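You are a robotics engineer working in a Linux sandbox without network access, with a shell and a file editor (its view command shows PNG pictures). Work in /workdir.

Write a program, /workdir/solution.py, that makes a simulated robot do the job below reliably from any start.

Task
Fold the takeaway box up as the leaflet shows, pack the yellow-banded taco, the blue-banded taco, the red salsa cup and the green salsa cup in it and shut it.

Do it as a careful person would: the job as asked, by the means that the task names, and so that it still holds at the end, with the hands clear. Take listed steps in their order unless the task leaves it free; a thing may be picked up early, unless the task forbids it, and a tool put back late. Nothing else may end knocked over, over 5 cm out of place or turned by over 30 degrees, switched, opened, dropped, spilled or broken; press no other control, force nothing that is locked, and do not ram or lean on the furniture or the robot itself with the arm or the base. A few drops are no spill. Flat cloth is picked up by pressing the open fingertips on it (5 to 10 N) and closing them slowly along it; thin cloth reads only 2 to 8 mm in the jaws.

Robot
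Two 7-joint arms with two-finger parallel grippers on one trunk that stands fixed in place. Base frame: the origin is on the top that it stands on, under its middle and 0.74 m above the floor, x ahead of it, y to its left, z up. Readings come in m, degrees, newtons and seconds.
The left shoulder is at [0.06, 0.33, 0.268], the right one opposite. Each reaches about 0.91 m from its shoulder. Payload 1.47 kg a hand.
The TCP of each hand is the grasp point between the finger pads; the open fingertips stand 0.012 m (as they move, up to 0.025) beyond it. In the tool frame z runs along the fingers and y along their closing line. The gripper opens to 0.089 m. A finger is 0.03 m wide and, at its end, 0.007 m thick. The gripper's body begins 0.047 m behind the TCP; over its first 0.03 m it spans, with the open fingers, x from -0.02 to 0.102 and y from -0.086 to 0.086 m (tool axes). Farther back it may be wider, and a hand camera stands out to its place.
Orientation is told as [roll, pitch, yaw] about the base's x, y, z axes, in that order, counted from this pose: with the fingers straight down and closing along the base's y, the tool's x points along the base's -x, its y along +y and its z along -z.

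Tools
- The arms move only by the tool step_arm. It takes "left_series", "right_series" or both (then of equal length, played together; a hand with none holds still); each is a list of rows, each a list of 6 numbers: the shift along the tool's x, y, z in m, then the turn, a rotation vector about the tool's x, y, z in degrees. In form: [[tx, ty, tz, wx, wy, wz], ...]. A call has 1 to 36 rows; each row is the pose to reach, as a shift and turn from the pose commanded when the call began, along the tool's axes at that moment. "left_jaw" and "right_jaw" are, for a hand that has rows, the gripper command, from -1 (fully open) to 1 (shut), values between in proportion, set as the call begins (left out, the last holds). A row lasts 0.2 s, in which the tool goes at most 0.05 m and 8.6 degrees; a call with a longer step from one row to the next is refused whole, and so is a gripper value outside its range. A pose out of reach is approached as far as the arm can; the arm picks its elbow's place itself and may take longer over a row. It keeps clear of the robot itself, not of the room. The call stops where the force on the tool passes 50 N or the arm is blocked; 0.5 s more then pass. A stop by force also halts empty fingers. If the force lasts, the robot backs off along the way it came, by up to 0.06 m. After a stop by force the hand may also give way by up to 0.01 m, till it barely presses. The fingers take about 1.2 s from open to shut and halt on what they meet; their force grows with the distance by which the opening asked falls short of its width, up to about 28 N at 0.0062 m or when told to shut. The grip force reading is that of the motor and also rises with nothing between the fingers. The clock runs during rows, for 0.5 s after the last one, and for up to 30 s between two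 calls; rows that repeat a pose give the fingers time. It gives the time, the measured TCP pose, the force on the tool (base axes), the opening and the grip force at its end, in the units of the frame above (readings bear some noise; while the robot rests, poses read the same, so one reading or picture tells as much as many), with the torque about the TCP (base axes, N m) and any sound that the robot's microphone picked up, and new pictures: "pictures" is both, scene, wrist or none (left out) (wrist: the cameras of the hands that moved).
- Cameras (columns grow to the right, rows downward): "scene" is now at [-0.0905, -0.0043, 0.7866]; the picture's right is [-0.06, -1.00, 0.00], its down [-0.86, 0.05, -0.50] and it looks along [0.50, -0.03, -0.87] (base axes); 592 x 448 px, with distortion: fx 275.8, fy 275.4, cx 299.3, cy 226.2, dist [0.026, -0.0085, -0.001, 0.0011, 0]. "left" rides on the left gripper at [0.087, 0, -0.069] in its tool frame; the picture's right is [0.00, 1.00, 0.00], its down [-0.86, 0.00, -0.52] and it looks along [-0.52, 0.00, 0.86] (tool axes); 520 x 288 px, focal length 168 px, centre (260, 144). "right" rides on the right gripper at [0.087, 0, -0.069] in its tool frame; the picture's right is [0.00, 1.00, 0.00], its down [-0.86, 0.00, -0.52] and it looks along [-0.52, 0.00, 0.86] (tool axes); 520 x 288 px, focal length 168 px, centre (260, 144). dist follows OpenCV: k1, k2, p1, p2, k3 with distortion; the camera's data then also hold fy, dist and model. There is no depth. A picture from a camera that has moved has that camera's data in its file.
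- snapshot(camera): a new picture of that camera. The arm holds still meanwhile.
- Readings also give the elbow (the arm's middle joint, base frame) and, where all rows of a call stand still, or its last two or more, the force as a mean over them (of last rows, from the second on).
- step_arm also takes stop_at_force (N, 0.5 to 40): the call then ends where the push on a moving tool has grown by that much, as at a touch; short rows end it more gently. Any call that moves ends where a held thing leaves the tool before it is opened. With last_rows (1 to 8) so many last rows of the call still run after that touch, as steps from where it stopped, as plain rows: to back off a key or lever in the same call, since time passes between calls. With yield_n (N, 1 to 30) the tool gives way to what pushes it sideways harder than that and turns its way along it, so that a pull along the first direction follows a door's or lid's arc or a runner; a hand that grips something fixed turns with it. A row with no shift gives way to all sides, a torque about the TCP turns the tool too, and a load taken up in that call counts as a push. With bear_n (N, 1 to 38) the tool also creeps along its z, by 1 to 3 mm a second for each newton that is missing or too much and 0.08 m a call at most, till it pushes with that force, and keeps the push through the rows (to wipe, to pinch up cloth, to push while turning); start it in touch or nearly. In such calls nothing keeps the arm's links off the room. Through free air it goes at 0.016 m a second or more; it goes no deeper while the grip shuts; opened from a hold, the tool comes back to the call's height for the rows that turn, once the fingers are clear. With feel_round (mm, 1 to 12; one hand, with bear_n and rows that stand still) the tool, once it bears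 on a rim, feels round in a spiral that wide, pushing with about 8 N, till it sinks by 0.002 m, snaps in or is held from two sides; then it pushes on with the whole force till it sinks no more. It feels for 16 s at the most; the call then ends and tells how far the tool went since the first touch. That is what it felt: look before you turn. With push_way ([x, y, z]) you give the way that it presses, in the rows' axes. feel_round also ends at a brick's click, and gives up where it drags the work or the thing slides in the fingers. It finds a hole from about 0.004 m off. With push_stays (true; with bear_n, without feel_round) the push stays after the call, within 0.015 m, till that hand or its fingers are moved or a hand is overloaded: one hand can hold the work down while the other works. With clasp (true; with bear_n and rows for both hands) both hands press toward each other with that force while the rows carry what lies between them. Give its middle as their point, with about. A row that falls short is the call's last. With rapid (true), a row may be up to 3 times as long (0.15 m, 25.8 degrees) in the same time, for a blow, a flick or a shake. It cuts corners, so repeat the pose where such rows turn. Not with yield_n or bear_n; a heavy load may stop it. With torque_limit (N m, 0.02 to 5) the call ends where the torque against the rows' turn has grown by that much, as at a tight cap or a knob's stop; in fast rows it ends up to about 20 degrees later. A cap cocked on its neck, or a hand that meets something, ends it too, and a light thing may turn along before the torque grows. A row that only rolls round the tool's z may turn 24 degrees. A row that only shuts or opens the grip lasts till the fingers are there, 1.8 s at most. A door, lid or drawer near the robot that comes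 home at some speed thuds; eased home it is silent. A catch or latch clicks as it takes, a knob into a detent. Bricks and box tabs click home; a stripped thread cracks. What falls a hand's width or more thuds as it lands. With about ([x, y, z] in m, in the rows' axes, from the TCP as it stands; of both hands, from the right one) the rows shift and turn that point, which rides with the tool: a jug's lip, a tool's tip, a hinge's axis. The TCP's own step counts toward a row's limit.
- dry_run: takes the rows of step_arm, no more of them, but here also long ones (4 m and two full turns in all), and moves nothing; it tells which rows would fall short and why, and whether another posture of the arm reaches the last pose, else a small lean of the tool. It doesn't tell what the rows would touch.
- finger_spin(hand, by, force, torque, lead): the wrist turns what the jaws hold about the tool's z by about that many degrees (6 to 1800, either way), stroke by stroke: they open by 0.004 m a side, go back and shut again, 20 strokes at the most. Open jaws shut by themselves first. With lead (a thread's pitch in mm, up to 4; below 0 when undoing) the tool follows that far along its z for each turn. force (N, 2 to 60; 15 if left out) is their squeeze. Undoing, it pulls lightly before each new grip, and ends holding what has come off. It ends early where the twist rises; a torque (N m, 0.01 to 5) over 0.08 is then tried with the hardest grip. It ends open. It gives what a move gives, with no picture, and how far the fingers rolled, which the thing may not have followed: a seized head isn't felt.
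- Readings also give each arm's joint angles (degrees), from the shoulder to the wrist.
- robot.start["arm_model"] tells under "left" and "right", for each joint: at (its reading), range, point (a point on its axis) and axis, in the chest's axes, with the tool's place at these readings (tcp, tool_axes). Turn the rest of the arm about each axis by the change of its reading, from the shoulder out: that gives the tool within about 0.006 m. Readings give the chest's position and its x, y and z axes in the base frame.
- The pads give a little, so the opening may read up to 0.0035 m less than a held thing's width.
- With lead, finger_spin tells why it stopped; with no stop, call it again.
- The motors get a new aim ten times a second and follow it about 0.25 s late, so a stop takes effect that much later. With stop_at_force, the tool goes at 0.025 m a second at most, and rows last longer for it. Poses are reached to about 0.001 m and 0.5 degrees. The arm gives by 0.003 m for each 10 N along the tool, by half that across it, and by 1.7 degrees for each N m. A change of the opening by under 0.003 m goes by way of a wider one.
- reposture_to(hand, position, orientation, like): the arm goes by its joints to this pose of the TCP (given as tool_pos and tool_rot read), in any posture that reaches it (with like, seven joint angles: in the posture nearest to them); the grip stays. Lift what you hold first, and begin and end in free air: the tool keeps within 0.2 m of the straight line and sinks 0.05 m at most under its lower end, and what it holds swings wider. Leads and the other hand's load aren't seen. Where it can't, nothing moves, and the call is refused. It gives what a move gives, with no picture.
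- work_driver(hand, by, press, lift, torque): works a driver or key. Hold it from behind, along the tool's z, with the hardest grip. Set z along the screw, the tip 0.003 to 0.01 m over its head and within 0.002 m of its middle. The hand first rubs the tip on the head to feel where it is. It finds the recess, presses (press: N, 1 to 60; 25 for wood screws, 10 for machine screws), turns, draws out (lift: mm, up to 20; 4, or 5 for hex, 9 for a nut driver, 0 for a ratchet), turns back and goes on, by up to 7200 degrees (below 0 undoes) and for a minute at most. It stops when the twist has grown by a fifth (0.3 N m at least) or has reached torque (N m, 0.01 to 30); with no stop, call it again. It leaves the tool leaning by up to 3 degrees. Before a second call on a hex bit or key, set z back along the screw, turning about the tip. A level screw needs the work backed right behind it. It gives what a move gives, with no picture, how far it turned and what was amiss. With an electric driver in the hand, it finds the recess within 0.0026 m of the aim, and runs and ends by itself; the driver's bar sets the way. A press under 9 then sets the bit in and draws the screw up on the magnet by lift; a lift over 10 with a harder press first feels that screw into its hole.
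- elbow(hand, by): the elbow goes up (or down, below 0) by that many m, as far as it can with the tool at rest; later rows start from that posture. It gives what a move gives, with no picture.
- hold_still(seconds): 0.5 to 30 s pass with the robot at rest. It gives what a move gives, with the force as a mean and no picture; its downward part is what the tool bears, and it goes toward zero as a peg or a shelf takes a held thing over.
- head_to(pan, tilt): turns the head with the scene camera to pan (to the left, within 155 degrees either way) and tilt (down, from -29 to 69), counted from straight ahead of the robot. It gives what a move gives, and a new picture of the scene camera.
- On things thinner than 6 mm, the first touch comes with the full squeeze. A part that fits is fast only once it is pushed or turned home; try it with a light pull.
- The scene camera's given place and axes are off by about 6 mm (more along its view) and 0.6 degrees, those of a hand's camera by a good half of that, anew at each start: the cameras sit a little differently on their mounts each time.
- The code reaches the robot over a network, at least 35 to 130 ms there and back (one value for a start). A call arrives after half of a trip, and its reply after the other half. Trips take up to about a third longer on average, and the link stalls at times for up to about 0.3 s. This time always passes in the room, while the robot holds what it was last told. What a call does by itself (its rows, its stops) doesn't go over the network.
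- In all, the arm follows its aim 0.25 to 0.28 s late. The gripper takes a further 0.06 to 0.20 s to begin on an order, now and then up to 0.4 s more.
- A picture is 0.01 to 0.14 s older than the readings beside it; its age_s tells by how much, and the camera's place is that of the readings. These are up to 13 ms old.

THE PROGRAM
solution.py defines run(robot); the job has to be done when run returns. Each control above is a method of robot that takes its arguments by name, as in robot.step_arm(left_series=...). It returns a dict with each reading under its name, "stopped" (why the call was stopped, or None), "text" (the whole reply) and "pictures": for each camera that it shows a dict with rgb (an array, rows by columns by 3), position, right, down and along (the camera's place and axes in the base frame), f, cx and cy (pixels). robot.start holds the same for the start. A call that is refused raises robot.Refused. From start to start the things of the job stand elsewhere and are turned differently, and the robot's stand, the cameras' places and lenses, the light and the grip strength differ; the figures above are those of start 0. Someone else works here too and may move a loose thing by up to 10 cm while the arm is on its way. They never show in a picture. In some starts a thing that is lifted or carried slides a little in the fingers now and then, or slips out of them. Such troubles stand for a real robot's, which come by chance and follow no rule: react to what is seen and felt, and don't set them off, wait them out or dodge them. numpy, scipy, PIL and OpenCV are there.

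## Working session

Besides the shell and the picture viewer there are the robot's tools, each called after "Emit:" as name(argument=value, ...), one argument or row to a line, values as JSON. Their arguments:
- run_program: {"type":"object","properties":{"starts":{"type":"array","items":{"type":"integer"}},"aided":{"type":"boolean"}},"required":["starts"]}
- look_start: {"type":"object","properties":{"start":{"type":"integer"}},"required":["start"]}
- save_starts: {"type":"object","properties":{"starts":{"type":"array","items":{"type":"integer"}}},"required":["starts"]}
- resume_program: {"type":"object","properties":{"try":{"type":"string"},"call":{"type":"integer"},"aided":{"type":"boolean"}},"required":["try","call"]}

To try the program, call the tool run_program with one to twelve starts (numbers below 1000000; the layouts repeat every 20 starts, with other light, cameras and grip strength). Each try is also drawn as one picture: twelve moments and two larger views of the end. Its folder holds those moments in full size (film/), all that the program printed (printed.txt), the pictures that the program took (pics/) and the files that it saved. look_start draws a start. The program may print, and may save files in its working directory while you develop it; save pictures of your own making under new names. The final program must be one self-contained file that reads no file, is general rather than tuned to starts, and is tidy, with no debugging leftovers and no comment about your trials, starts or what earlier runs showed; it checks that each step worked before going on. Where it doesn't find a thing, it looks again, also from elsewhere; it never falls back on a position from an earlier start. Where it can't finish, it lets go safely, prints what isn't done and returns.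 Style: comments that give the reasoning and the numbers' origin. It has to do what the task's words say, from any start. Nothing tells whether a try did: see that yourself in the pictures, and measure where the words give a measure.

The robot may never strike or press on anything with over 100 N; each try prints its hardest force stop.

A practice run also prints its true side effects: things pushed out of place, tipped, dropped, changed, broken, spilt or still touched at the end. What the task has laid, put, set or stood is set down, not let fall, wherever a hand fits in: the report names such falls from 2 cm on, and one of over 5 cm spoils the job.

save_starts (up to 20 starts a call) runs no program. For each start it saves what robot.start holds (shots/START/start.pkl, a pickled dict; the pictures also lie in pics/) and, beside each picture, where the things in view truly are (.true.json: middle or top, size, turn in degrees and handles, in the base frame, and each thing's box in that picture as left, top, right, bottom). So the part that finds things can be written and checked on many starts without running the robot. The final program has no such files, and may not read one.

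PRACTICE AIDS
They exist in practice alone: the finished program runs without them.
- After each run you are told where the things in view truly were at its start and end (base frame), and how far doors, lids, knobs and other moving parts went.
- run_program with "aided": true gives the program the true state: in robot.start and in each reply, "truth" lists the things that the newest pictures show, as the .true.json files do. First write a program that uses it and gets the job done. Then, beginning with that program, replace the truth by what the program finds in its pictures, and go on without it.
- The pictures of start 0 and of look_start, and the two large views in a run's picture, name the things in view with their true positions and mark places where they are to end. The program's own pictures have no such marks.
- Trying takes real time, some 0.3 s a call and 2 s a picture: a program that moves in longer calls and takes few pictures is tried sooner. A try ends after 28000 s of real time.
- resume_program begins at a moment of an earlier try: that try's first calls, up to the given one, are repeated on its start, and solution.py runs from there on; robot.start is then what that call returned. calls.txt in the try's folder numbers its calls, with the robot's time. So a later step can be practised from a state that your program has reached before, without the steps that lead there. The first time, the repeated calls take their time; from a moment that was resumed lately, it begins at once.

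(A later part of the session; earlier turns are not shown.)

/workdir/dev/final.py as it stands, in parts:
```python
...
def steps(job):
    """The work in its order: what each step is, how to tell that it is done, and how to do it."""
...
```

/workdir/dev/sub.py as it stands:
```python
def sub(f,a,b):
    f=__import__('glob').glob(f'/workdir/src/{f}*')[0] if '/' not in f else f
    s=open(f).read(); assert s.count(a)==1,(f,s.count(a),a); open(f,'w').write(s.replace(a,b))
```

```bash
cd /workdir; cat dev/lg.py; cat dev/build.py; cat dev/hook.py
```

```text
"""python3 dev/lg.py RUN [from-step [to-step]]: summary, or the whole log of some steps"""
import sys,glob,re
for r in sorted(glob.glob(f'/workdir/runs/{sys.argv[1]}*')):
    print('#####',r.split('/')[-1]); on=False
    T={float(m.group(2)):int(m.group(1)) for m in (re.match(r'\s*(\d+)\D.*?([\d.]+) s',c) for c in open(r+'/calls.txt')) if m}
    for l in open(r+'/log.txt'):
        l=l.rstrip()
        if l.startswith('===='):
            t=float(re.search(r' t([\d.]+)',l).group(1)); l=re.sub(r' cpu.*','',l)+(f' @{T[min(T,key=lambda u:abs(u-t))]}' if T else '')
            if len(sys.argv)>2: on=sys.argv[2] in l or on and len(sys.argv)>3 and sys.argv[3] not in l
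        if (on if len(sys.argv)>2 else not l.startswith('  ') or '!!' in l and 'left the tool' not in l): print(l[:200])
"""python3 dev/build.py [final | NAME=VALUE ...]"""
import glob,sys
src='\n\n\n'.join(open(f).read().strip('\n') for f in sorted(glob.glob('/workdir/src/*.py')))+'\n'
for i,l in enumerate(src.split('\n')):
    if len(l)>100: print('long line',i+1,l[:60])
open('/workdir/dev/final.py','w').write(src)
if sys.argv[1:]!=['final']: src+=open('/workdir/dev/hook.py').read()+'\n'.join(sys.argv[1:])+'\n'
compile(src,'solution.py','exec'); open('/workdir/solution.py','w').write(src); print(len(src.split('\n')),'lines')


# ======================================================================= development hooks
import pickle, sys, time, glob, copy, builtins
STOP_AFTER = None
_log = open('log.txt', 'w'); _looks = open('looks.pkl', 'wb'); _states = open('state.pkl', 'wb')
def log(*a):
    builtins.print(*[str(np.round(x, 4).tolist()).replace(' ', '') if isinstance(x, np.ndarray) else (round(x, 4) if isinstance(x, float) else x) for x in a], file=_log, flush=True)
def print(*a):
    builtins.print(*a); log('PRINT', *a)
TN = {'front wall': 'front', 'back wall': 'back', 'lid': 'lid', 'tuck flap': 'tuck'}
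for _t, _h in (('right', 'left'), ('left', 'right')):
    TN.update({f'{_t} {k}': f'{_h} {v}' for k, v in {'front ear': 'front ear', 'back ear': 'back ear', 'outer wall': 'outer', 'wall top': 'rim', 'inner wall': 'inner', 'lid wing': 'wing'}.items()})
def short(k): return ''.join(w[0] for w in k.split()).upper() if ' ' in k else k
def true_card(T):
    c = {}
    if 'takeaway box' in T:
        t = T['takeaway box']; c['x'], c['y'] = t['centre'][:2]; c['turn'] = t['yaw'] - 90
    pv = [np.array(T[n]['pivot']) for n in ('right outer wall', 'left outer wall') if n in T]
    if len(pv) == 2:
        d = pv[0] - pv[1]; c['turn'] = math.degrees(math.atan2(-d[0], d[1]))
        if 'x' not in c: c['x'], c['y'] = (pv[0] + pv[1])[:2] / 2
    for n, t in T.items():
        if n in TN: c[TN[n]] = t['now']
    return c
class Spy:
    def __init__(s, robot):
        s.r = robot; s.start = robot.start; s.Refused = robot.Refused; s.T = {}; s.n = 0
    def __getattr__(s, name):
        f = getattr(s.r, name)
        def call(**kw):
            r = f(**kw); s.n += 1
            if name not in ('snapshot', 'dry_run'): s.T = {}
            for t in r.get('truth') or []: s.T[t['name'].replace('takeaway box ', '')] = t
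            extra = [l for l in r.get('text', '').split('\n') if l and not l.startswith(('t:', 'left_', 'right_', 'chest', 'head', 'left joints', 'right joints', 'stops so far'))]
            if name in ('step_arm', 'reposture_to', 'hold_still') and extra or name == 'dry_run' and 'fall short' in r['text']: log('   !!', name, str(extra)[:230])
            return r
        return call
def where():
    f = sys._getframe(2); pre = ''
    while f.f_code.co_name in ('go', '_go', 'travel', 'feel_to', 'jaws', 'steer', 'swing', '<lambda>', 'look', '_look', 'sight', 'confirm'):
        pre = pre or {'travel': 'T', 'feel_to': 'F', 'jaws': 'J'}.get(f.f_code.co_name, ''); f = f.f_back
    return f'{f.f_code.co_name}:{f.f_lineno - f.f_code.co_firstlineno}{pre}'
def state(h):
    p = h.pose; tip = h.job.card.to_box(p[:3] + tool_axes(p)[:, 2] * finger_length(h.width))
    return f"{h.name[0].upper()}{np.round(tip * 1000).astype(int).tolist()} e{np.round(h.job.card.axes.T @ (p - h.aim)[:3] * 1000).astype(int).tolist()} F{np.round(h.force).astype(int).tolist()} w{h.width * 1000:.1f} g{h.grip:.0f}".replace(', ', ',')
def patch():
    global review, see_to, box_moved, route, survey
    go0, look0, review0, see0, moved0, route0, sight0, survey0 = Hand.go, Job.look, review, see_to, box_moved, route, Job.sight, survey
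    def _go(s, *a, **kw):
        w = where()
        try: return go0(s, *a, **kw)
        finally:
            log(f'  {w} t{s.job.reply["t"]:.0f}', state(s), state(s.other) if np.linalg.norm(s.other.force) > 3 else '')
            if any(k in w for k in globals().get('WATCH', ())):
                s.job.look(); log('      joints', *[np.round(q.reading('joint angles')).astype(int) for q in s.job.hands.values()]); c = true_card(s.job.robot.T); log('      truth', {short(k): round(v) for k, v in c.items() if k in FOLDS and abs(v) > 1}, trace(s.job))
    def _look(s, *c):
        v = look0(s, *c)
        pickle.dump(dict(kind=where(), t=s.reply['t'], card=dict(s.card), edge=s.edge, food=dict(s.food), packed=dict(s.packed), tabs=dict(s.tabs), worked=list(s.worked), truth=list(s.robot.T.values()), cams={k: (c.error.copy(), c.cast.copy()) for k, c in s.cameras.items()},
                         pics={n: {k: x for k, x in w.picture.items() if k != 'rgb'} for n, w in zip(c or s.cameras, v)}), _looks); _looks.flush()
        return v
    def compare(job, tag):
        c = true_card(job.robot.T); k = job.card
        e = [round(float(k[q] - c[q]) * f, 1) for q, f in (('x', 1000), ('y', 1000), ('turn', 1)) if q in c]
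        log(tag, f't{job.reply["t"]} at[{k["x"]:.3f},{k["y"]:.3f},{k["turn"]:.0f}] err{e} fit{getattr(job, "agreed", 0):.2f}'.replace(', ', ','), *[f'{short(q)}={k[q]:.0f}' + (f'/{c[q]:.0f}' if q in c and abs(c[q] - k[q]) > 3.5 else '') for q in FOLDS if abs(k[q]) > 5 or abs(c.get(q, 0)) > 5])
    def food(job):
        o = []
        for n in TACOS + CUPS:
            t = job.robot.T.get(n); p = job.food.get(n)
            if n in job.packed and t: o.append(f'{n[:3]}IN{np.round(job.card.to_box(np.array(t["centre"])) * 1000).astype(int).tolist()}y{wrapped(t["yaw"] - job.card["turn"], 180):.0f}t{t["tilt"]}')
            elif t and p is not None: o.append(f'{n[:3]}{np.round((p[:2] - t["centre"][:2]) * 1000).astype(int).tolist()}' + (f'y{wrapped(p[2] - t["yaw"], 180):.0f}' if n in TACOS else '') + (f'LYING{p[2]:.0f}' if p[3] else '') + (f't{t["tilt"]}' if t['tilt'] else ''))
            elif n not in job.packed: o.append(f'{n[:3]}{"?" if p is None else "+"}')
        return ' '.join(o).replace(', ', ',')
    refit0 = Job.refit
    def _refit(s, views):
        c, a = refit0(s, views); s.agreed = a; return c, a
    def _review(h):
        review0(h); compare(h.job, 'REVIEW')
        log('  joints', *[np.round(q.reading('joint angles')).astype(int) for q in h.job.hands.values()])
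        if len(h.job.locked) == 2: log('FOOD', food(h.job))
    def _survey(job):
        survey0(job); compare(job, 'SURVEY'); log('FOOD', food(job), 'edge', job.edge)
    def _moved(h):
        r = moved0(h)
        if r: compare(h.job, 'MOVED')
        return r
    def _sight(s, h, n, *a):
        p = sight0(s, h, n, *a); t = s.robot.T.get(n)
        log('SIGHT', n[:3], None if p is None else (np.round(p, 3) if not t else np.round(np.r_[(p[:2] - t['centre'][:2]) * 1000, wrapped(p[2] - t['yaw'], 180) if n in TACOS else p[2], p[3], t['tilt']])))
        return p
    def _route(room, a, b, **kw):
        p = route0(room, a, b, **kw); P = [a] + p
        g = min(room.gaps(np.linspace(u, v, 6)).min() for u, v in zip(P, P[1:]))
        if g < min(.008, room.gaps(np.array([a, b])).min() - .003): log('TIGHT', round(g, 3), room.gaps(np.array([a, b])))
        return p
    def _see(job, what, done, step):
        if getattr(job, 'skip_to', what) != what: return
        job.__dict__.pop('skip_to', None)
        pickle.dump(dict(what=what, t=job.reply['t'], pos=job.left.pose[:3], card=dict(job.card), keep={k: copy.deepcopy(getattr(job, k)) for k in ('tabs', 'edge', 'food', 'packed')}, cams={k: (c.error, c.cast) for k, c in job.cameras.items()}, aims={k: h.aim for k, h in job.hands.items()}), _states); _states.flush()
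        log('====', what, f't{job.reply["t"]} cpu{time.process_time():.0f} real{time.time() - T0:.0f}')
        see0(job, what, done, step)
        if what == STOP_AFTER: raise SystemExit
    Hand.go, Job.look, review, see_to, box_moved, route, Job.sight, Job.refit, survey = _go, _look, _review, _see, _moved, _route, _sight, _refit, _survey
    global go_over
    over0 = go_over
    def _over(h, n):
        g = over0(h, n); log('GRASP', n[:3], np.round(h.job.food[n], 3), np.round(g, 3)); return g
    go_over = _over
    init0 = Job.__init__
    def _init(s, robot):
        init0(s, robot)
        if robot.start['t'] > 1:
            best = None
            for f in sorted(glob.glob(f'/workdir/runs/{globals().get("STATE", "*")}/state.pkl')):
                with open(f, 'rb') as fh, contextlib.suppress(EOFError):
                    while True:
                        l = pickle.load(fh); d = abs(l['t'] - robot.start['t']) + 100 * np.linalg.norm(l['pos'] - s.left.pose[:3])
                        if best is None or d < best[0] - 1e-6: best = (d, l, f)
            d, l, f = best; log('RESTORE', f, d, l['what']); s.skip_to = globals().get('SKIP_TO', l['what']); s.card = s.seen_card = Card(l['card']); s.__dict__.update(l['keep']); s.food = {k: np.r_[p, 0][:4] for k, p in s.food.items()}
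            for k, (e, c) in l['cams'].items(): s.cameras[k].error, s.cameras[k].cast = e, c
            for k, h in s.hands.items(): h.aim = l['aims'][k]
            review(s.left)
    Job.__init__ = _init
def trace(job):
    T = job.robot.T; o = []; F = lambda p: np.round(job.card.to_box(np.array(p)) * 1000).astype(int).tolist()
    if 'takeaway box' in T: o.append(f"box{F(T['takeaway box']['centre'])}")
    if 'tuck flap' in T and T['tuck flap']['now'] > 10:
        t = T['tuck flap']; p = np.array(t['pivot']); d = unit(np.array(t['handles'][0]) - p); o.append(f"crease{F(p)[::2]} edge{F(p + d * .0515)[::2]}")
    return ' '.join(o)
patch(); run0 = run; T0 = time.time()
def run(robot):
    with contextlib.suppress(SystemExit): run0(Spy(robot))
    log('END', f'cpu{time.process_time():.0f} real{time.time() - T0:.0f}')
```

```bash
cd /workdir; ls runs | grep ^091; for d in runs/091*; do echo "## $d"; grep -n -E "TIGHT|PRINT|stopped|Stopped|leant|force" $d/log.txt | cut -c1-220; grep FOOD $d/log.txt | tail -1; tail -1 $d/log.txt; done
```

```text
091_start302
091_start305
091_start306
091_start308
091_start309
091_start310
091_start311
091_start315
091_start317
091_start319
091_start330
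091_start350
## runs/091_start302
219:   !! step_arm ['stopped in row 4 (right hand): the held thing left the tool; the commanded pose is now the measured one']
254:   !! step_arm ['stopped in row 4 (left hand): the held thing left the tool; the commanded pose is now the measured one']
468:   !! step_arm ['stopped in row 7 (left hand): the held thing left the tool; the commanded pose is now the measured one']
493:PRINT The box is folded, packed and shut.
FOOD 
END cpu112 real1255
## runs/091_start305
202:   !! step_arm ['stopped in row 4 (right hand): the held thing left the tool; the commanded pose is now the measured one']
237:   !! step_arm ['stopped in row 4 (left hand): the held thing left the tool; the commanded pose is now the measured one']
298:   !! step_arm ['stopped in row 9 (right hand): the held thing left the tool; the commanded pose is now the measured one']
301:PRINT While trying to pack the yellow-banded taco: stopped in row 9 (right hand): the held thing left the tool; the commanded pose is now the measured one.
323:   !! step_arm ["stopped in row 2 (right hand): the force on the tool changed by as much as was asked; the commanded pose now lies on the row's line, as far along as the tool got"]
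348:   !! step_arm ["stopped in row 2 (right hand): the force on the tool changed by as much as was asked; the commanded pose now lies on the row's line, as far along as the tool got"]
386:   !! step_arm ["stopped in row 2 (left hand): the force on the tool changed by as much as was asked; the commanded pose now lies on the row's line, as far along as the tool got"]
487:   !! step_arm ['stopped in row 4 (left hand): the held thing left the tool; the commanded pose is now the measured one']
502:PRINT The box is folded, packed and shut.
FOOD yelIN[1,-61,17]y0t0 bluIN[2,-20,17]y0t0 redIN[-26,42,18]y-24t0 greIN[24,43,18]y38t0
END cpu129 real1295
## runs/091_start306
247:   !! step_arm ['stopped in row 4 (right hand): the held thing left the tool; the commanded pose is now the measured one']
296:   !! step_arm ["stopped in row 2 (right hand): the force on the tool changed by as much as was asked; the commanded pose now lies on the row's line, as far along as the tool got"]
383:   !! step_arm ["stopped in row 2 (left hand): the force on the tool changed by as much as was asked; the commanded pose now lies on the row's line, as far along as the tool got"]
460:   !! step_arm ['stopped in row 7 (left hand): the held thing left the tool; the commanded pose is now the measured one']
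485:PRINT The box is folded, packed and shut.
FOOD 
END cpu104 real1206
## runs/091_start308
281:   !! step_arm ['stopped in row 11 (right hand): the held thing left the tool; the commanded pose is now the measured one']
284:PRINT While trying to pack the yellow-banded taco: stopped in row 11 (right hand): the held thing left the tool; the commanded pose is now the measured one.
328:   !! step_arm ['stopped in row 8 (right hand): the held thing left the tool; the commanded pose is now the measured one']
331:PRINT While trying to pack the blue-banded taco: stopped in row 8 (right hand): the held thing left the tool; the commanded pose is now the measured one.
390:   !! step_arm ["stopped in row 2 (left hand): the force on the tool changed by as much as was asked; the commanded pose now lies on the row's line, as far along as the tool got"]
491:   !! step_arm ['stopped in row 7 (left hand): the held thing left the tool; the commanded pose is now the measured one']
516:PRINT The box is folded, packed and shut.
FOOD 
END cpu125 real1294
## runs/091_start309
293:   !! step_arm ["stopped in row 2 (right hand): the force on the tool changed by as much as was asked; the commanded pose now lies on the row's line, as far along as the tool got"]
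319:   !! step_arm ["stopped in row 2 (right hand): the force on the tool changed by as much as was asked; the commanded pose now lies on the row's line, as far along as the tool got"]
357:   !! step_arm ["stopped in row 2 (left hand): the force on the tool changed by as much as was asked; the commanded pose now lies on the row's line, as far along as the tool got"]
382:   !! step_arm ["stopped in row 2 (left hand): the force on the tool changed by as much as was asked; the commanded pose now lies on the row's line, as far along as the tool got"]
459:   !! step_arm ['stopped in row 4 (left hand): the held thing left the tool; the commanded pose is now the measured one']
485:PRINT The box is folded, packed and shut.
FOOD 
END cpu115 real1252
## runs/091_start310
204:   !! step_arm ['stopped in row 4 (right hand): the held thing left the tool; the commanded pose is now the measured one']
460:   !! step_arm ['stopped in row 5 (left hand): the held thing left the tool; the commanded pose is now the measured one']
485:PRINT The box is folded, packed and shut.
FOOD 
END cpu112 real1286
## runs/091_start311
62:   !! step_arm ['stopped in row 6 (right hand): the force on the tool passed its limit at 51 N (the readings are from after the stop); the commanded pose is now the measured one']
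64:PRINT While trying to crease the back wall: stopped in row 6 (right hand): the force on the tool passed its limit at 51 N (the readings are from after the stop); the commanded pose is now the measured one.
394:   !! step_arm ["stopped in row 2 (left hand): the force on the tool changed by as much as was asked; the commanded pose now lies on the row's line, as far along as the tool got"]
419:   !! step_arm ["stopped in row 2 (left hand): the force on the tool changed by as much as was asked; the commanded pose now lies on the row's line, as far along as the tool got"]
497:   !! step_arm ['stopped in row 5 (left hand): the held thing left the tool; the commanded pose is now the measured one']
498:   !! step_arm ['stopped in row 1 (left hand): the held thing left the tool; the commanded pose is now the measured one']
524:PRINT The box is folded, packed and shut.
FOOD 
END cpu117 real1407
## runs/091_start315
330:   !! step_arm ["stopped in row 2 (right hand): the force on the tool changed by as much as was asked; the commanded pose now lies on the row's line, as far along as the tool got"]
368:   !! step_arm ["stopped in row 2 (left hand): the force on the tool changed by as much as was asked; the commanded pose now lies on the row's line, as far along as the tool got"]
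469:   !! step_arm ['stopped in row 8 (left hand): the held thing left the tool; the commanded pose is now the measured one']
494:PRINT The box is folded, packed and shut.
FOOD 
END cpu108 real1275
## runs/091_start317
220:   !! step_arm ['stopped in row 4 (right hand): the held thing left the tool; the commanded pose is now the measured one']
330:   !! step_arm ["stopped in row 2 (right hand): the force on the tool changed by as much as was asked; the commanded pose now lies on the row's line, as far along as the tool got"]
368:   !! step_arm ["stopped in row 2 (left hand): the force on the tool changed by as much as was asked; the commanded pose now lies on the row's line, as far along as the tool got"]
469:   !! step_arm ['stopped in row 4 (left hand): the held thing left the tool; the commanded pose is now the measured one']
494:PRINT The box is folded, packed and shut.
FOOD 
END cpu112 real1281
## runs/091_start319
318:   !! step_arm ["stopped in row 2 (right hand): the force on the tool changed by as much as was asked; the commanded pose now lies on the row's line, as far along as the tool got"]
373:PRINT While trying to pack the green salsa cup: the green salsa cup is gone.
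472:   !! step_arm ['stopped in row 8 (left hand): the held thing left the tool; the commanded pose is now the measured one']
477:   !! step_arm ['stopped in row 3 (left hand): the held thing left the tool; the commanded pose is now the measured one']
500:PRINT The box is folded, packed and shut.
FOOD 
END cpu117 real1247
## runs/091_start330
297:   !! step_arm ["stopped in row 2 (right hand): the force on the tool changed by as much as was asked; the commanded pose now lies on the row's line, as far along as the tool got"]
340:   !! step_arm ["stopped in row 2 (right hand): the force on the tool changed by as much as was asked; the commanded pose now lies on the row's line, as far along as the tool got"]
402:   !! step_arm ["stopped in row 2 (left hand): the force on the tool changed by as much as was asked; the commanded pose now lies on the row's line, as far along as the tool got"]
480:   !! step_arm ['stopped in row 3 (left hand): the held thing left the tool; the commanded pose is now the measured one']
504:PRINT The box is folded, packed and shut.
FOOD 
END cpu116 real1334
## runs/091_start350
321:   !! step_arm ["stopped in row 1 (right hand): the force on the tool changed by as much as was asked; the commanded pose now lies on the row's line, as far along as the tool got"]
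384:   !! step_arm ["stopped in row 2 (left hand): the force on the tool changed by as much as was asked; the commanded pose now lies on the row's line, as far along as the tool got"]
461:   !! step_arm ['stopped in row 7 (left hand): the held thing left the tool; the commanded pose is now the measured one']
486:PRINT The box is folded, packed and shut.
FOOD 
END cpu111 real1271
```

```bash
cd /workdir; python3 dev/lg.py 091_start311 "crease the back" "XXXX" | head -90
```

```text
##### 091_start311
==== crease the back wall t131.0 @53
  stand_by:3T t136 L[89,334,180] e[1,-1,0] F[0,0,0] w89.0 g0
  carry:10T t139 R[63,-29,90] e[0,1,0] F[0,0,0] w39.4 g0
  pinch:2F t143 R[64,-30,30] e[0,0,0] F[0,0,0] w39.4 g0
  pinch:3J t146 R[64,-30,30] e[0,0,0] F[0,0,0] w2.6 g21
  carry:17 t152 R[64,-30,29] e[0,0,-1] F[0,0,0] w2.6 g21
  carry:18J t154 R[64,-30,30] e[0,0,-1] F[0,0,0] w40.1 g0
  carry:19 t155 R[65,-29,101] e[2,1,1] F[1,0,-1] w40.1 g0
  stand_by:3T t158 R[56,-147,169] e[-1,0,0] F[0,0,0] w40.1 g0
  stand_by:6J t161 R[59,-150,179] e[-1,0,0] F[0,0,0] w88.6 g0
  stand_by:3T t162 L[59,150,180] e[-1,0,0] F[0,0,0] w89.0 g0
REVIEW t162.3 at[0.373,-0.001,0] err[0.9,0.1,0.2] fit0.96 front=92 LFE=-27 RFE=-28
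  joints [18,0,-2,124,20,69,51] [-28,0,44,124,21,69,51]
  crease_back:19T t167 L[63,46,91] e[-1,1,1] F[0,0,0] w40.0 g0
  pinch:2F t172 L[62,47,25] e[-2,2,-1] F[-1,1,0] w40.0 g0
  pinch:3J t174 L[62,47,24] e[-2,2,-1] F[0,0,0] w2.6 g22
  crease_back:22T t176 R[-100,-51,43] e[0,-1,-1] F[0,1,0] w0.1 g19
  hold_down:9F t178 R[-100,-51,11] e[0,-1,-1] F[0,-1,-1] w0.1 g19
   !! step_arm ['stopped in row 6 (right hand): the force on the tool passed its limit at 51 N (the readings are from after the stop); the commanded pose is now the measured one']
  hold_down:10 t180 R[-100,-51,7] e[0,0,0] F[-13,-12,46] w0.1 g20
PRINT While trying to crease the back wall: stopped in row 6 (right hand): the force on the tool passed its limit at 51 N (the readings are from after the stop); the commanded pose is now the measured
  back_out:7J t182 L[63,48,24] e[0,0,0] F[0,0,0] w23.0 g0 R[-100,-51,7] e[0,0,0] F[-1,-1,5] w0.1 g19
  back_out:11 t184 L[61,47,94] e[-2,0,0] F[1,0,0] w23.0 g0 R[-100,-51,7] e[0,0,0] F[-1,0,5] w0.1 g19
  back_out:11 t186 R[-100,-68,75] e[0,0,1] F[-1,1,1] w0.1 g18
  stand_by:3T t191 L[27,281,235] e[-1,0,0] F[0,0,0] w23.0 g0
  stand_by:6J t194 L[28,281,248] e[0,0,0] F[0,0,0] w88.9 g0
  stand_by:3T t199 R[24,-281,234] e[-2,-1,-2] F[0,0,0] w0.1 g18
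  stand_by:6J t202 R[26,-279,247] e[0,0,-1] F[0,0,0] w88.4 g0
  stand_by:3T t207 L[60,150,180] e[-1,0,0] F[0,0,0] w88.9 g0
  stand_by:3T t211 R[60,-150,182] e[0,0,2] F[0,0,0] w88.4 g0
REVIEW t210.7 at[0.372,-0.001,0] err[1.0,-0.1,0.1] fit0.97 front=91 LFE=-28 RFE=-28
  joints [10,0,5,123,20,69,51] [9,0,6,123,20,70,51]
  crease_back:19T t218 L[65,46,90] e[1,1,-1] F[0,0,0] w39.6 g0
  pinch:2F t223 L[65,46,26] e[1,1,0] F[0,1,0] w39.6 g0
  pinch:3J t226 L[65,46,25] e[1,1,0] F[0,0,0] w2.9 g22
  crease_back:22T t228 R[-99,-50,41] e[1,0,-3] F[0,0,0] w0.0 g20
  hold_down:9F t230 R[-98,-49,9] e[2,1,-3] F[0,-1,0] w0.0 g21
  hold_down:10 t232 R[-99,-50,7] e[2,2,6] F[0,2,16] w0.0 g19
  crease_back:24 t237 L[-9,46,134] e[1,1,0] F[1,2,-2] w2.9 g23 R[-99,-50,7] e[2,2,6] F[-1,2,17] w0.0 g19
  crease_back:25 t238 L[54,45,69] e[1,0,1] F[1,1,0] w3.2 g22 R[-99,-50,7] e[2,2,6] F[-1,1,17] w0.0 g19
  lift_off:3 t240 R[-99,-51,10] e[0,-1,-1] F[0,0,0] w0.0 g21
  lift_off:4 t242 R[-61,-198,160] e[-1,2,0] F[0,0,1] w0.0 g20
  crease_back:27 t243 L[64,45,24] e[0,0,0] F[0,0,0] w2.7 g22
  sweep_lid:3T t247 R[-261,-119,70] e[-1,-2,2] F[0,1,0] w0.0 g21
  sweep_lid:4F t250 R[-257,-116,16] e[-2,0,0] F[0,0,0] w0.0 g20
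  sweep_lid:5 t254 R[-79,-118,145] e[-1,-1,-1] F[-1,0,1] w0.0 g20
  crease_back:31 t260 R[-246,-117,99] e[0,0,1] F[-1,1,0] w0.0 g20
  crease_back:34J t262 L[64,45,25] e[0,0,0] F[0,0,0] w40.0 g0
  crease_back:35 t263 L[64,44,96] e[0,-1,-5] F[0,0,0] w40.0 g0
  stand_by:3T t266 L[58,148,169] e[1,1,0] F[0,0,0] w40.0 g0
  stand_by:6J t269 L[61,151,180] e[1,1,0] F[0,0,0] w88.9 g0
  stand_by:3T t274 R[56,-144,170] e[0,3,1] F[1,0,0] w0.0 g20
  stand_by:6J t277 R[59,-147,181] e[-1,3,1] F[0,0,0] w88.5 g0
REVIEW t277.3 at[0.373,-0.002,0] err[1.3,0.2,-0.0] fit0.94 front=92 back=31 LFE=-28 RFE=-28
  joints [11,0,4,123,20,69,51] [31,0,-15,123,20,69,51]
==== crease the right rim t277.3 @119
  stand_by:3T t281 L[62,192,178] e[1,1,-2] F[0,0,0] w88.9 g0
  carry:10T t284 R[62,-30,90] e[0,0,-1] F[0,0,0] w39.4 g0
  pinch:2F t288 R[63,-31,31] e[0,-1,1] F[0,0,0] w39.4 g0
  pinch:3J t290 R[63,-31,31] e[0,-1,1] F[0,0,0] w2.8 g23
  carry:17 t294 R[64,-30,31] e[1,0,1] F[0,-1,1] w2.8 g22
  carry:18J t296 R[64,-30,31] e[1,0,1] F[0,0,0] w39.9 g0
  carry:19 t297 R[63,-30,99] e[1,1,-1] F[-1,0,0] w39.9 g0
  stand_by:3T t300 R[56,-146,169] e[-1,1,0] F[0,0,1] w39.9 g0
  stand_by:6J t303 R[59,-149,180] e[-1,1,0] F[0,0,0] w88.7 g0
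  stand_by:3T t304 L[61,151,179] e[1,1,-1] F[0,0,0] w88.9 g0
REVIEW t304.5 at[0.331,0.001,0] err[0.8,0.2,0.3] fit0.95 front=92 back=32 LFE=-27 RFE=-28
  joints [12,-8,5,132,22,68,52] [40,-8,-22,132,18,67,55]
  crease_rim:11T t309 R[59,-247,80] e[1,1,0] F[0,0,1] w0.2 g20
  crease_rim:12T t312 L[-2,-116,40] e[1,0,-2] F[0,0,0] w0.1 g20
  hold_down:9F t315 L[-3,-120,10] e[0,-4,-1] F[1,0,0] w0.1 g20
  hold_down:10 t317 L[-4,-118,4] e[0,-4,5] F[-2,-1,10] w0.1 g20
  hold_down:20 t318 L[-4,-118,4] e[1,-3,8] F[-1,0,14] w0.1 g20
  hold_down:20 t320 L[-4,-118,4] e[2,-3,9] F[0,1,16] w0.1 g21
  crease_rim:15F t327 R[62,-205,-20] e[4,-2,0] F[2,-2,1] w0.2 g20 L[-4,-118,4] e[2,-3,9] F[-1,0,16] w0.1 g20
  crease_rim:16 t333 R[59,-150,45] e[1,0,1] F[0,-1,0] w0.2 g20 L[-4,-118,4] e[1,-4,9] F[-1,0,16] w0.1 g20
  crease_rim:17 t335 R[57,-247,80] e[-1,2,0] F[-1,0,0] w0.2 g21 L[-4,-118,4] e[1,-4,9] F[0,0,16] w0.1 g20
  lift_off:3 t336 L[-6,-118,7] e[-2,0,-1] F[1,0,0] w0.1 g20
  lift_off:4 t338 L[-5,-119,53] e[0,0,-1] F[0,0,-1] w0.1 g20
  stand_by:3T t341 L[55,146,167] e[-3,-1,-2] F[0,1,0] w0.1 g20
  stand_by:6J t344 L[58,149,178] e[-3,-1,-2] F[0,0,0] w88.7 g0
  stand_by:3T t347 R[57,-147,167] e[1,0,-1] F[0,0,0] w0.2 g20
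  stand_by:6J t350 R[61,-151,178] e[1,0,-2] F[0,0,0] w88.7 g0
REVIEW t350.0 at[0.332,0.001,-1] err[1.3,0.1,0.3] fit0.96 front=92 back=32 LFE=-28 RR=53 RFE=-27
  joints [10,-8,7,132,22,68,51] [41,-8,-23,132,18,66,55]
==== crease the left rim t350.0 @154
  crease_rim:11T t355 L[57,248,80] e[-1,0,0] F[0,-1,0] w0.3 g21
  crease_rim:12T t358 R[-3,116,46] e[0,0,3] F[0,0,0] w0.1 g20
  hold_down:9F t360 R[-4,115,11] e[-1,-1,0] F[0,0,0] w0.1 g21Traceback (most recent call last):
  File "/workdir/dev/lg.py", line 11, in <module>
    if (on if len(sys.argv)>2 else not l.startswith('  ') or '!!' in l and 'left the tool' not in l): print(l[:200])
                                                                                                      ~~~~~^^^^^^^^^
BrokenPipeError: [Errno 32] Broken pipe
```

```bash
cd /workdir; cat src/30_hands.py
```

```text
# ---------------------------------------------------------------------------- the hands
#
# A pose is [x, y, z, yaw, lean_x, lean_y]: the TCP, the hand's turn about its fingers, and how
# far its wrist leans toward +x and +y. The left hand has its camera at the back at yaw 0,
# forward at 180 and outward at 270; the right hand has the same at the negative yaws. Yaws are
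# never wrapped, so that a path between two of them stays within the wrist's range.

FINGERS_DOWN = np.diag([-1.0, 1.0, -1.0])
OPEN = 0.089
FAR_SIDE = np.array([-0.015, 0, 0])  # a finger's narrow side away from the camera (half of 30 mm)
FINGER_BACK = np.array([0, 0.0045, 0])  # a point on the back of a shut fingertip


class Upset(Exception):
    """A step cannot go on as planned: the hands draw back, look, and try again."""


def tool_axes(poses):
    """The tool's axes (as columns) at a pose, or at each of an array of them."""
    zero = 0 * poses[..., 3]
    lean = turned(np.stack([-poses[..., 5], poses[..., 4], zero], -1))
    return lean @ turned(np.stack([zero, zero, poses[..., 3]], -1)) @ FINGERS_DOWN


def pose_of(position, axes, near_yaw):
    up = -axes[:, 2]
    aslant = np.hypot(*up[:2])
    lean = up[:2] / max(aslant, 1e-9) * math.degrees(math.atan2(aslant, up[2]))
    rest = tool_axes(np.r_[0, 0, 0, 0, lean]).T @ axes
    yaw = -math.degrees(math.atan2(rest[1, 0], rest[0, 0]))
    return np.r_[position, near_yaw + wrapped(yaw - near_yaw), lean]


def finger_length(width):
    """How far the fingertips stand beyond the TCP: they swing on links of 55 mm, from 12 mm
    beyond it when open to 25 mm when nearly shut."""
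    return math.sqrt(0.055 ** 2 - (width / 2 - 0.009) ** 2) - 0.030


def tip_pose(tip, yaw, lean, width, offset=(0, 0, 0)):
    """The pose that puts the fingertips' middle, plus an offset in tool axes, at a point."""
    pose = np.r_[tip, yaw, lean].astype(float)
    pose[:3] -= tool_axes(pose) @ (np.array([0, 0, finger_length(width)]) + offset)
    return pose


def raised(pose, height):
    return pose + [0, 0, height, 0, 0, 0]


def rows_for(start, path):
    """Rows of step_arm for a path. Past half a turn the rotation vector keeps its direction."""
    axes, rows, last = tool_axes(start), [], np.zeros(3)
    for pose in path:
        turn = Rotation.from_matrix(axes.T @ tool_axes(pose)).as_rotvec(degrees=True)
        long_way = turn * (1 - 360 / max(np.linalg.norm(turn), 1e-9))
        last = turn if np.linalg.norm(turn - last) <= np.linalg.norm(long_way - last) else long_way
        rows.append([*axes.T @ (pose - start)[:3], *last])
    return rows


class Hand:
    """One arm. Its rows count from the pose last commanded, which is kept as aim."""

    def __init__(self, job, name):
        self.job, self.name, self.side = job, name, SIDE[name]
        self.shoulder = np.array([0.06, 0.33 * self.side, 0.268])
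        self.aim, self.aim_known = self.pose, True
        self.laden = False

    @property
    def other(self):
        return self.job.hands[OTHER[self.name]]

    def reading(self, key):
        return self.job.reply.get(f'{self.name}_{key}')

    @property
    def pose(self):
        """The measured pose. The wrist's last joint tells which of the equal yaws it has."""
        position = np.array(self.reading('tool_pos'))
        axes = Rotation.from_euler('xyz', self.reading('tool_rot'), degrees=True).as_matrix()
        yaw = self.bearing(position) + self.side * (180 + self.reading('joint angles')[6])
        return pose_of(position, axes @ FINGERS_DOWN, yaw)

    @property
    def force(self):
        """The force on the tool in the box's axes; the mean where there is one."""
        mean = self.reading('mean force')
        return self.job.card.axes.T @ (self.reading('force') if mean is None else mean)

    @property
    def width(self):
        return self.reading('width')

    @property
    def grip(self):
        return self.reading('grasp_force')

    def bearing(self, point):
        return math.degrees(math.atan2(point[1] - self.shoulder[1], point[0] - self.shoulder[0]))

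    def miss(self, pose):
        """What to add to a pose to make up for the 1 to 3 mm by which the arm stands off it."""
        return np.clip(pose - self.pose, -0.003, 0.003) * [1, 1, 1, 0, 0, 0]

    def go(self, path, width=None, pace=0.045, spin=8, rest=0, touch=None):
        """Move through a pose or a list of them, at most pace m and spin degrees a row, and
        stay for rest rows. With touch (N) stop there, and return whether that happened."""
        poses, ahead = [self.aim, *np.atleast_2d(path)], []
        for a, b in zip(poses, poses[1:]):
            rows = max(np.linalg.norm((b - a)[:3]) / pace, np.linalg.norm((b - a)[3:]) / spin)
            ahead += list(np.linspace(a, b, max(1, math.ceil(rows - 1e-6)) + 1)[1:])
        ahead += ahead[-1:] * rest
        order = {}
        if width is not None:
            order[f'{self.name}_jaw'] = float(np.clip(1 - 2 * width / OPEN, -1, 1))
        if touch is not None:
            order['stop_at_force'] = touch
        part, ahead = ahead[:36], ahead[36:]
        order[f'{self.name}_series'] = rows_for(self.aim, part)
        reply = self.job.note(self.job.robot.step_arm(**order))
        if reply['stopped']:
            others_aim = self.other.aim
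            for hand in (self, self.other):
                hand.aim, hand.aim_known = hand.pose, False
            if 'left the tool' in reply['stopped'] and not self.laden:
                # Card that slides off open fingers also ends a call. The stop takes the other
                # hand's push away, so that is put back before going on.
                self.other.go(others_aim)
                done = min(int(re.search(r'row (\d+)', reply['text']).group(1)), len(part))
                return self.go(part[done - 1:] + ahead, width, touch=touch)
            if touch is not None and 'left the tool' not in reply['stopped']:
                return True
            raise Upset(reply['stopped'])
        self.aim = part[-1]
        if 'out of reach' in reply['text']:
            self.aim, self.aim_known = self.pose, False
            if np.linalg.norm((self.aim - part[-1])[:3]) > 0.008:
                raise Upset(f'the {self.name} hand cannot reach its place')
        return bool(ahead) and self.go(ahead, width, touch=touch)

    def feel_to(self, path, touch=15, rest=1):
        """Go slowly through what should be free air; a touch there ends the step."""
        if self.go(path, touch=touch, rest=rest):
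            raise Upset(f'the {self.name} hand met something')

    def jaws(self, width, rest=4):
        self.go(self.aim, width, rest=rest)

    def travel(self, goal, width=None, load=(), **options):
        """Go to a pose by a way that clears the box, the food and the robot itself."""
        room = Room(self, max(width or 0, self.width), load)
        self.go(route(room, self.aim, goal), width, **options)

    def dry_run(self, path):
        return self.job.robot.dry_run(**{f'{self.name}_series': rows_for(self.aim, path)})['text']

    def reposture(self, joints):
        angles = Rotation.from_matrix(tool_axes(self.aim) @ FINGERS_DOWN).as_euler('xyz', True)
        self.job.note(self.job.robot.reposture_to(
            hand=self.name, position=self.aim[:3].tolist(), orientation=angles.tolist(),
            like=list(joints)))
        self.aim_known = True

    def take_aim(self):
        """After a stop the commanded pose is known only roughly; set it anew, in free air."""
        if not self.aim_known:
            self.reposture(self.reading('joint angles'))

    def hold_down(self, pose, force):
        """Set the fingertips on the card at this pose and press with that force (N).

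        The arm gives 0.4 mm for each newton, but as little as 0.1 mm close to its base, so a
        hard push is built up in small steps. Under load the tip creeps some 2.5 mm away from the
        shoulder. Open fingers are not to be pushed sideways against that: they would fold in.
        """
        stride = 0.006 if force < 25 else 0.002
        creep = unit((self.shoulder - pose[:3])[:2]) * 0.0026
        self.feel_to(raised(pose, 0.005))
        self.go(pose + [*creep, -stride, 0, 0, 0], pace=0.003, rest=2)
        if self.pose[2] > pose[2] + 0.005:
            raise Upset('the holding hand did not get down to the card')
        for _ in range(12):
            error = self.force - [0, 0, force]
            error[:2] *= self.width < 0.05 and self.force[2] > 5
            if np.abs(error).max() <= 2.5 or self.aim[2] < pose[2] - 0.02:
                break
            give = np.clip(0.8 * (self.pose - self.aim)[2] / max(self.force[2], 1), 5e-5, 4.2e-4)
            shift = self.job.card.axes @ np.clip(error * [4.2e-4, 4.2e-4, give], -stride, stride)
            self.go(self.aim + np.r_[shift, 0, 0, 0], pace=0.003, rest=2)
        if self.force[2] < 0.6 * force:
            raise Upset('the holding hand found nothing to press on')

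    def lift_off(self, *then):
        """End a push straight upward, so that the card is not dragged along."""
        pose = self.pose
        self.go([pose, raised(pose, 0.004)], pace=0.006)
        self.go([raised(pose, 0.05), *then])
```

```bash
cd /workdir; sed -n 55,66p runs/091_start311/calls.txt | cut -c1-400; ls runs/091_start311; grep -n "passed its limit" runs/08*/log.txt runs/09*/log.txt runs/07*/log.txt | cut -c1-160
```

```text
55 131.3 s snapshot
56 131.5 s snapshot
57 135.8 s step_arm
58 139.3 s step_arm
59 139.4 s snapshot
60 139.6 s snapshot
61 143.4 s step_arm
62 145.9 s step_arm
63 151.6 s step_arm
64 153.6 s step_arm
65 154.7 s step_arm
66 158.2 s step_arm
calls.txt
film
film.png
log.txt
looks.pkl
pics
printed.txt
solution.py
state.pkl
runs/082_start6/log.txt:17:   !! step_arm ['stopped in row 6 (right hand): the force on the tool passed its limit at 54 N (the readings are from after the stop)
runs/082_start6/log.txt:19:PRINT While trying to raise the front wall: the right hand was stopped: stopped in row 6 (right hand): the force on the tool passed i
runs/082_start6/log.txt:31:   !! step_arm ['stopped in row 6 (right hand): the force on the tool passed its limit at 59 N (the readings are from after the stop)
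runs/082_start6/log.txt:33:PRINT While trying to raise the front wall: the right hand was stopped: stopped in row 6 (right hand): the force on the tool passed i
runs/082_start6/log.txt:45:   !! step_arm ['stopped in row 6 (right hand): the force on the tool passed its limit at 54 N (the readings are from after the stop)
runs/082_start6/log.txt:47:PRINT While trying to raise the front wall: the right hand was stopped: stopped in row 6 (right hand): the force on the tool passed i
runs/082_start6/log.txt:59:   !! step_arm ['stopped in row 5 (right hand): the force on the tool passed its limit at 59 N (the readings are from after the stop)
runs/082_start6/log.txt:61:PRINT While trying to raise the front wall: the right hand was stopped: stopped in row 5 (right hand): the force on the tool passed i
runs/089_start210/log.txt:218:   !! step_arm ['stopped in row 3 (left hand): the force on the tool passed its limit at 50 N (the readings are from after the sto
runs/089_start210/log.txt:220:PRINT While trying to lock one side wall: the right hand was stopped: stopped in row 3 (left hand): the force on the tool passed i
runs/089_start231/log.txt:29:   !! step_arm ['stopped in row 3 (left hand): the force on the tool passed its limit at 50 N (the readings are from after the stop
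runs/089_start231/log.txt:31:PRINT While trying to raise the front wall: the right hand was stopped: stopped in row 3 (left hand): the force on the tool passed 
runs/091_start311/log.txt:62:   !! step_arm ['stopped in row 6 (right hand): the force on the tool passed its limit at 51 N (the readings are from after the sto
runs/091_start311/log.txt:64:PRINT While trying to crease the back wall: stopped in row 6 (right hand): the force on the tool passed its limit at 51 N (the read
runs/070_start8/log.txt:6:   !! ['stopped in row 3 (right hand): the force on the tool passed its limit at 50 N (the readings are from after the stop); the comm
runs/073_start11/log.txt:26:   !! step_arm ['stopped in row 3 (left hand): the force on the tool passed its limit at 50 N (the readings are from after the stop)
runs/073_start11/log.txt:28:PRINT While trying to raise the front wall: the right hand was stopped: stopped in row 3 (left hand): the force on the tool passed i
runs/073_start19/log.txt:470:   !! step_arm ['stopped in row 4 (left hand): the force on the tool passed its limit at 51 N (the readings are from after the stop
runs/073_start19/log.txt:472:PRINT While trying to shut the lid: the left hand was stopped: stopped in row 4 (left hand): the force on the tool passed its limit
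runs/079_start19/log.txt:43:   !! step_arm ['stopped in row 4 (left hand): the force on the tool passed its limit at 50 N (the readings are from after the stop)
runs/079_start19/log.txt:47:PRINT While trying to shut the lid: the left hand was stopped: stopped in row 4 (left hand): the force on the tool passed its limit 
```

```bash
cd /workdir; cp -r src dev/src_091; python3 - <<'E'
import sys; sys.path.insert(0,'dev')
from sub import sub
sub('30', """The arm gives 0.4 mm for each newton, but as little as 0.1 mm close to its base, so a
        hard push is built up in small steps.""", """The arm gives 0.4 mm for each newton, but as little as 0.1 mm close to its base, so the
        push is built up in small steps.""")
sub('30', "stride = 0.006 if force < 25 else 0.002", "stride = 0.004 if force < 25 else 0.002")
E
grep -n -A4 "The arm gives 0.4" src/30_hands.py; cat src/70_food.py
```

```text
174:        The arm gives 0.4 mm for each newton, but as little as 0.1 mm close to its base, so the
175-        push is built up in small steps. Under load the tip creeps some 2.5 mm away from the
176-        shoulder. Open fingers are not to be pushed sideways against that: they would fold in.
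177-        """
178-        stride = 0.004 if force < 25 else 0.002
# ---------------------------------------------------------------------------- packing the food
#
# A grasp is (toward, tilt, roll, shift): the heading on which the hand has its camera, the
# wrist's lean that way, its lean to the left of that, and how far toward the camera from the
# food's middle the fingers are. The food goes into the box with the camera to the front.

TILTS = (12, 20, 28, 0, -12, -25, -38, -50)
LOW = 0.02  # food is carried no higher than need be, so that a slip does it no harm


def fits_box(grasp):
    """A tilt of 12 degrees or more keeps the hand off the upright lid."""
    return grasp[1] >= 12 and grasp[3] == 0


def turned_up(grasp):
    """The grasp once a fallen cup has been turned back by one step, or as far as the hand can lean.

    From 30 degrees short of that it settles by itself: on its foot if it lay on its side, and on
    its side if it stood on its lid.
    """
    return [grasp[0], np.clip(grasp[1] - math.copysign(CUP_LYING, grasp[3]), -50, 30), 0, 0]


def food_width(name):
    return TACO_SIZE[1] if name in TACOS else CUP_WIDTH


def grasp_pose(hand, name, foot, toward, tilt, roll, shift):
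    """The pose that holds a food which stands at foot: a taco by its sides, a cup by its rim.

    For a taco the lowest corner of the 30 mm wide fingers stays 3.5 mm above the table; on a cup
    they reach 12 mm past the rim.
    """
    low = 0.0035 + 0.015 * heading(abs(tilt))[1] + 0.02 * heading(abs(roll))[1]
    held_z = TACO_SIZE[2] / 2 if name in TACOS else CUP_HEIGHT - 0.002
    tip_z = low if name in TACOS else held_z - 0.012 * heading(tilt)[0]
    lean = tilt * heading(toward) + roll * heading(toward + 90)
    tip = foot + np.r_[(tip_z - held_z) * np.tan(np.radians(lean)) + shift * heading(toward), tip_z]
    easiest = hand.bearing(foot) + 180 * hand.side
    return tip_pose(tip, easiest + wrapped(toward + 180 - easiest), lean, food_width(name))


def foot_of(job, place):
    """A fallen cup is taken 5 mm lower than a standing one."""
    return np.r_[place[:2], 2 * HALF_THICK * inside(job.card, place) - 0.005 * (place[3] > 0)]


def go_over(hand, name):
    """Go over a food with the most upright grasp that has room and is within reach.

    Close to the arm's own base there may be none that fits the box; then any other has to do.
    """
    job, opening = hand.job, food_width(name) + 0.024
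    place = job.food[name]
    if name in TACOS:
        ways = itertools.product((place[2], place[2] + 180), TILTS, (0, -8, 8, -15, 15),
                                 (0, -0.028, 0.028))
    elif place[3] == CUP_LYING:  # its rim is 13 mm from its middle
        ways = [(place[2], tilt, 0, 0.013) for tilt in (28, 20, 12, 0)]
        ways += [(place[2] + 180, tilt, 0, -0.013) for tilt in (-50, -38, -25)]
    else:
        ways = itertools.product(range(0, 360, 15), (28, 20) if place[3] else TILTS, (0,), (0,))
    grasps = np.array(list(ways), float)
    poses = np.array([grasp_pose(hand, name, foot_of(job, place), *grasp) for grasp in grasps])
    gaps = Room(hand, opening, skip=name).shafts(poses)
    # The farther the hand leans in taking a fallen cup, the farther it can turn it.
    costs = (np.abs(grasps) @ [0, -1 if place[3] else 1, 3, 500]
             + 2000 * np.maximum(0.03 - gaps, 0) + 20000 * np.maximum(-gaps, 0)
             + 0.05 * np.abs(poses[:, 3] - 180 * hand.side)
             + [0 if fits_box(grasp) else 60 for grasp in grasps])
    for _ in range(16):
        best = costs.argmin()
        path = route(Room(hand, opening), hand.aim, raised(poses[best], 0.09))
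        verdict = hand.dry_run(path + [poses[best]])
        if 'fall short' not in verdict:
            hand.go(path, opening, rest=2)
            return grasps[best]
        # Grasps within some 15 degrees are likely to fail too, unless only the way there was bad.
        alike = np.exp(-(((poses - poses[best])[:, 3:] / [25, 15, 15]) ** 2).sum(1))
        costs += alike * (15 if 'another posture' in verdict else 60)
    raise Upset(f'the {name} is out of reach')


def close_in(hand, name):
    """Bring the open fingers round a food. Returns the grasp.

    It is looked at from 90 mm up and again with the fingertips just above it; if it is not
    where it was, the approach begins anew.
    """
    job = hand.job
    for _ in range(3):
        grasp = go_over(hand, name)
        for height in (0.035, 0.0):
            was = job.food.pop(name)
            # From low down a cup looks much the same whichever way up it is.
            place = job.sight(hand, name, was, None if height else [was[3]])
            if place is None:
                raise Upset(f'the {name} is gone')
            job.food[name] = place
            twist = wrapped(place[2] - was[2], 180 if name in TACOS else 360)
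            if np.linalg.norm((place - was)[:2]) > 0.015 or abs(twist) > 15 or place[3] != was[3]:
                break
            grasp[0] += twist
            pose = grasp_pose(hand, name, foot_of(job, place), *grasp)
            if not height:
                miss = hand.miss(hand.aim)
                hand.go(raised(pose + miss, 0.035))
                hand.feel_to(pose + miss, 6)
                return grasp
            hand.feel_to(raised(pose, height), 6, rest=2)
    raise Upset(f'the {name} does not stay in one place')


def pick_up(hand, name, grasp):
    """Grip just hard enough, and lift. Returns balls that enclose the load, in tool axes.

    An opening 3 mm short of a taco's width gives about 7 N, which its brittle shell bears; a
    roll makes it wider between the fingers. A cup gets 5 mm and 13 N. The fingers cannot make
    small changes in place, so they open before each new try.
    """
    pose, width = hand.aim, food_width(name)
    least, ask = (4, width - 0.0031) if name in TACOS else (9, width - 0.0052)
    if hand.job.food[name][3] == 180:
        ask -= 0.007  # on its lid, a cup can be held only by its narrower body
    for tighter in (0, 0.0012, 0.0024):
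        hand.jaws(ask + 0.0013 * abs(grasp[2]) / 15 - tighter)
        if hand.grip > least:
            hand.laden = True
            hand.go([raised(pose, 0.006), raised(pose, 0.012), raised(pose, LOW)], rest=2)
            if hand.grip > least - 1:
                balls = np.array(food_balls(name, hand.job.food.pop(name)))
                return np.c_[(balls[:, :3] - pose[:3]) @ tool_axes(pose), balls[:, 3]]
            hand.go(pose, pace=0.006, rest=1)
            hand.laden = False
        hand.jaws(width + 0.009, 2)
    raise Upset(f'the {name} is not between the fingers')


def set_down(hand, name, pose):
    """Lower a food till it stands, and let go of it. A touch much too early is something else."""
    if hand.grip < 2:
        raise Upset(f'the {name} has slipped out')
    hand.feel_to(raised(pose + hand.miss(hand.aim), 0.016), 5, rest=0)
    hand.go(raised(hand.aim, -0.016), touch=4, rest=1)
    hand.laden = False
    hand.jaws(food_width(name) + 0.007, 3)
    hand.go(raised(hand.aim, 0.09), pace=0.03)
    hand.take_aim()


def put_aside(hand, name, grasp, load):
    """Stand a food on the nearest spot where it can be taken with a grasp that fits the box."""
    places = grid((0.24, 0.26 * hand.side, grasp[0]), (0.04, 0.12, 90), (0.02, 0.02, 15))
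    poses, uprights, turned_round = (
        np.array([grasp_pose(hand, name, p * [1, 1, 0], p[2] + turn, *rest) for p in places])
        for turn, rest in ((0, grasp[1:]), (0, (12, 0, 0)), (180, (12, 0, 0))))
    gaps = Room(hand, food_width(name) + 0.024).shafts
    room = np.minimum(Room(hand, hand.width, load).shafts(poses),
                      np.maximum(gaps(uprights), gaps(turned_round)))
    best = np.argmin(2000 * np.maximum(0.04 - room, 0)
                     + np.linalg.norm((poses - hand.aim)[:, :4] * [100, 100, 0, 0.1], axis=1))
    hand.travel(raised(poses[best], LOW), load=load, pace=0.03, rest=2)
    set_down(hand, name, poses[best])
    hand.job.food[name] = np.r_[places[best] * [1, 1, name in TACOS], 0]


def put_in(hand, name, grasp, load):
    """Carry a food to the box's side, and from there over the 62 mm wall to its spot."""
    job = hand.job

    def at(x, y, z):
        return grasp_pose(hand, name, job.card.to_base([x, y, z]), job.card['turn'], *grasp[1:])

    for _ in range(3):
        porch = np.array([at(-0.02, 0.16 * hand.side, z) for z in (LOW, 0.045, 0.076)])
        free = np.minimum(Room(hand, hand.width, load).gaps(porch), 0.008)
        hand.travel(porch[free.argmax()], load=load, pace=0.03, rest=2)
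        if not box_moved(hand):
            hand.go([porch[-1], porch[-1], at(*SPOTS[name], 0.076)], pace=0.03, rest=2)
            set_down(hand, name, at(*SPOTS[name], 2 * HALF_THICK))
            hand.jaws(OPEN)
            job.note_place(name, job.sight(hand, name, job.card.to_base([*SPOTS[name], 0])))
            return
    raise Upset('the box does not stay in one place')


def move_food(hand, name):
    """Take a food and put it in the box, or else aside. Returns whether it went in."""
    grasp = close_in(hand, name)
    taken_at, fallen = hand.aim, hand.job.food[name][3] > 0
    load = pick_up(hand, name, grasp)
    try:
        if fits_box(grasp) and not fallen:
            put_in(hand, name, grasp, load)
            return True
        put_aside(hand, name, turned_up(grasp) if fallen else grasp, load)
        return False
    except Upset:
        if hand.laden and hand.grip > 2:
            hand.travel(raised(taken_at, LOW), load=load, pace=0.03, rest=2)
            set_down(hand, name, taken_at)
        elif hand.laden:
            hand.laden = False
            hand.go(raised(hand.aim, 0.06))  # what has slipped out may lie right beside it
        raise


def pack(job, name):
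    """Fetch a food, put it on its spot in the box and see that it is there."""
    if not job.packed:
        # All of the floor has to be on the table, as far as the robot's own body allows.
        bring_to(job, min(job.card['x'], max(job.edge - 0.065, 0.315)))
    try:
        if name not in job.food:
            look_for(job, name)
        if name not in job.packed:
            hand = job.left if job.food[name][1] > job.card['y'] else job.right
            stand_aside(hand.other)
            for _ in range(3):
                if move_food(hand, name):
                    break
            review(hand)
    except Upset:
        job.mislaid.add(name)
        raise


def push_tacos(job):
    """Slide both tacos 35 mm toward the right wall, which makes room for the cups.

    They end 8 mm from that wall, so that the lid's wing still fits in.
    """
    hand, name = job.right, TACOS[1]

    def at(y, z):
        return job.pose([SPOTS[name][0], y, z], -180, 12)

    stand_aside(hand.other)
    hand.travel(at(0.053, 0.10), 0, rest=2)
    confirm(hand)
    hand.feel_to(at(0.053, 0.012), 6)
    hand.go(at(0.0135, 0.012), pace=0.008, rest=1)
    hand.go([at(0.02, 0.012), at(0.02, 0.11)], pace=0.03)
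    hand.jaws(OPEN)
    place = job.sight(hand, name)
    if place is not None:
        job.packed[name] = job.card.to_box(np.r_[place[:2], 0])[:2]
    review(hand)
```

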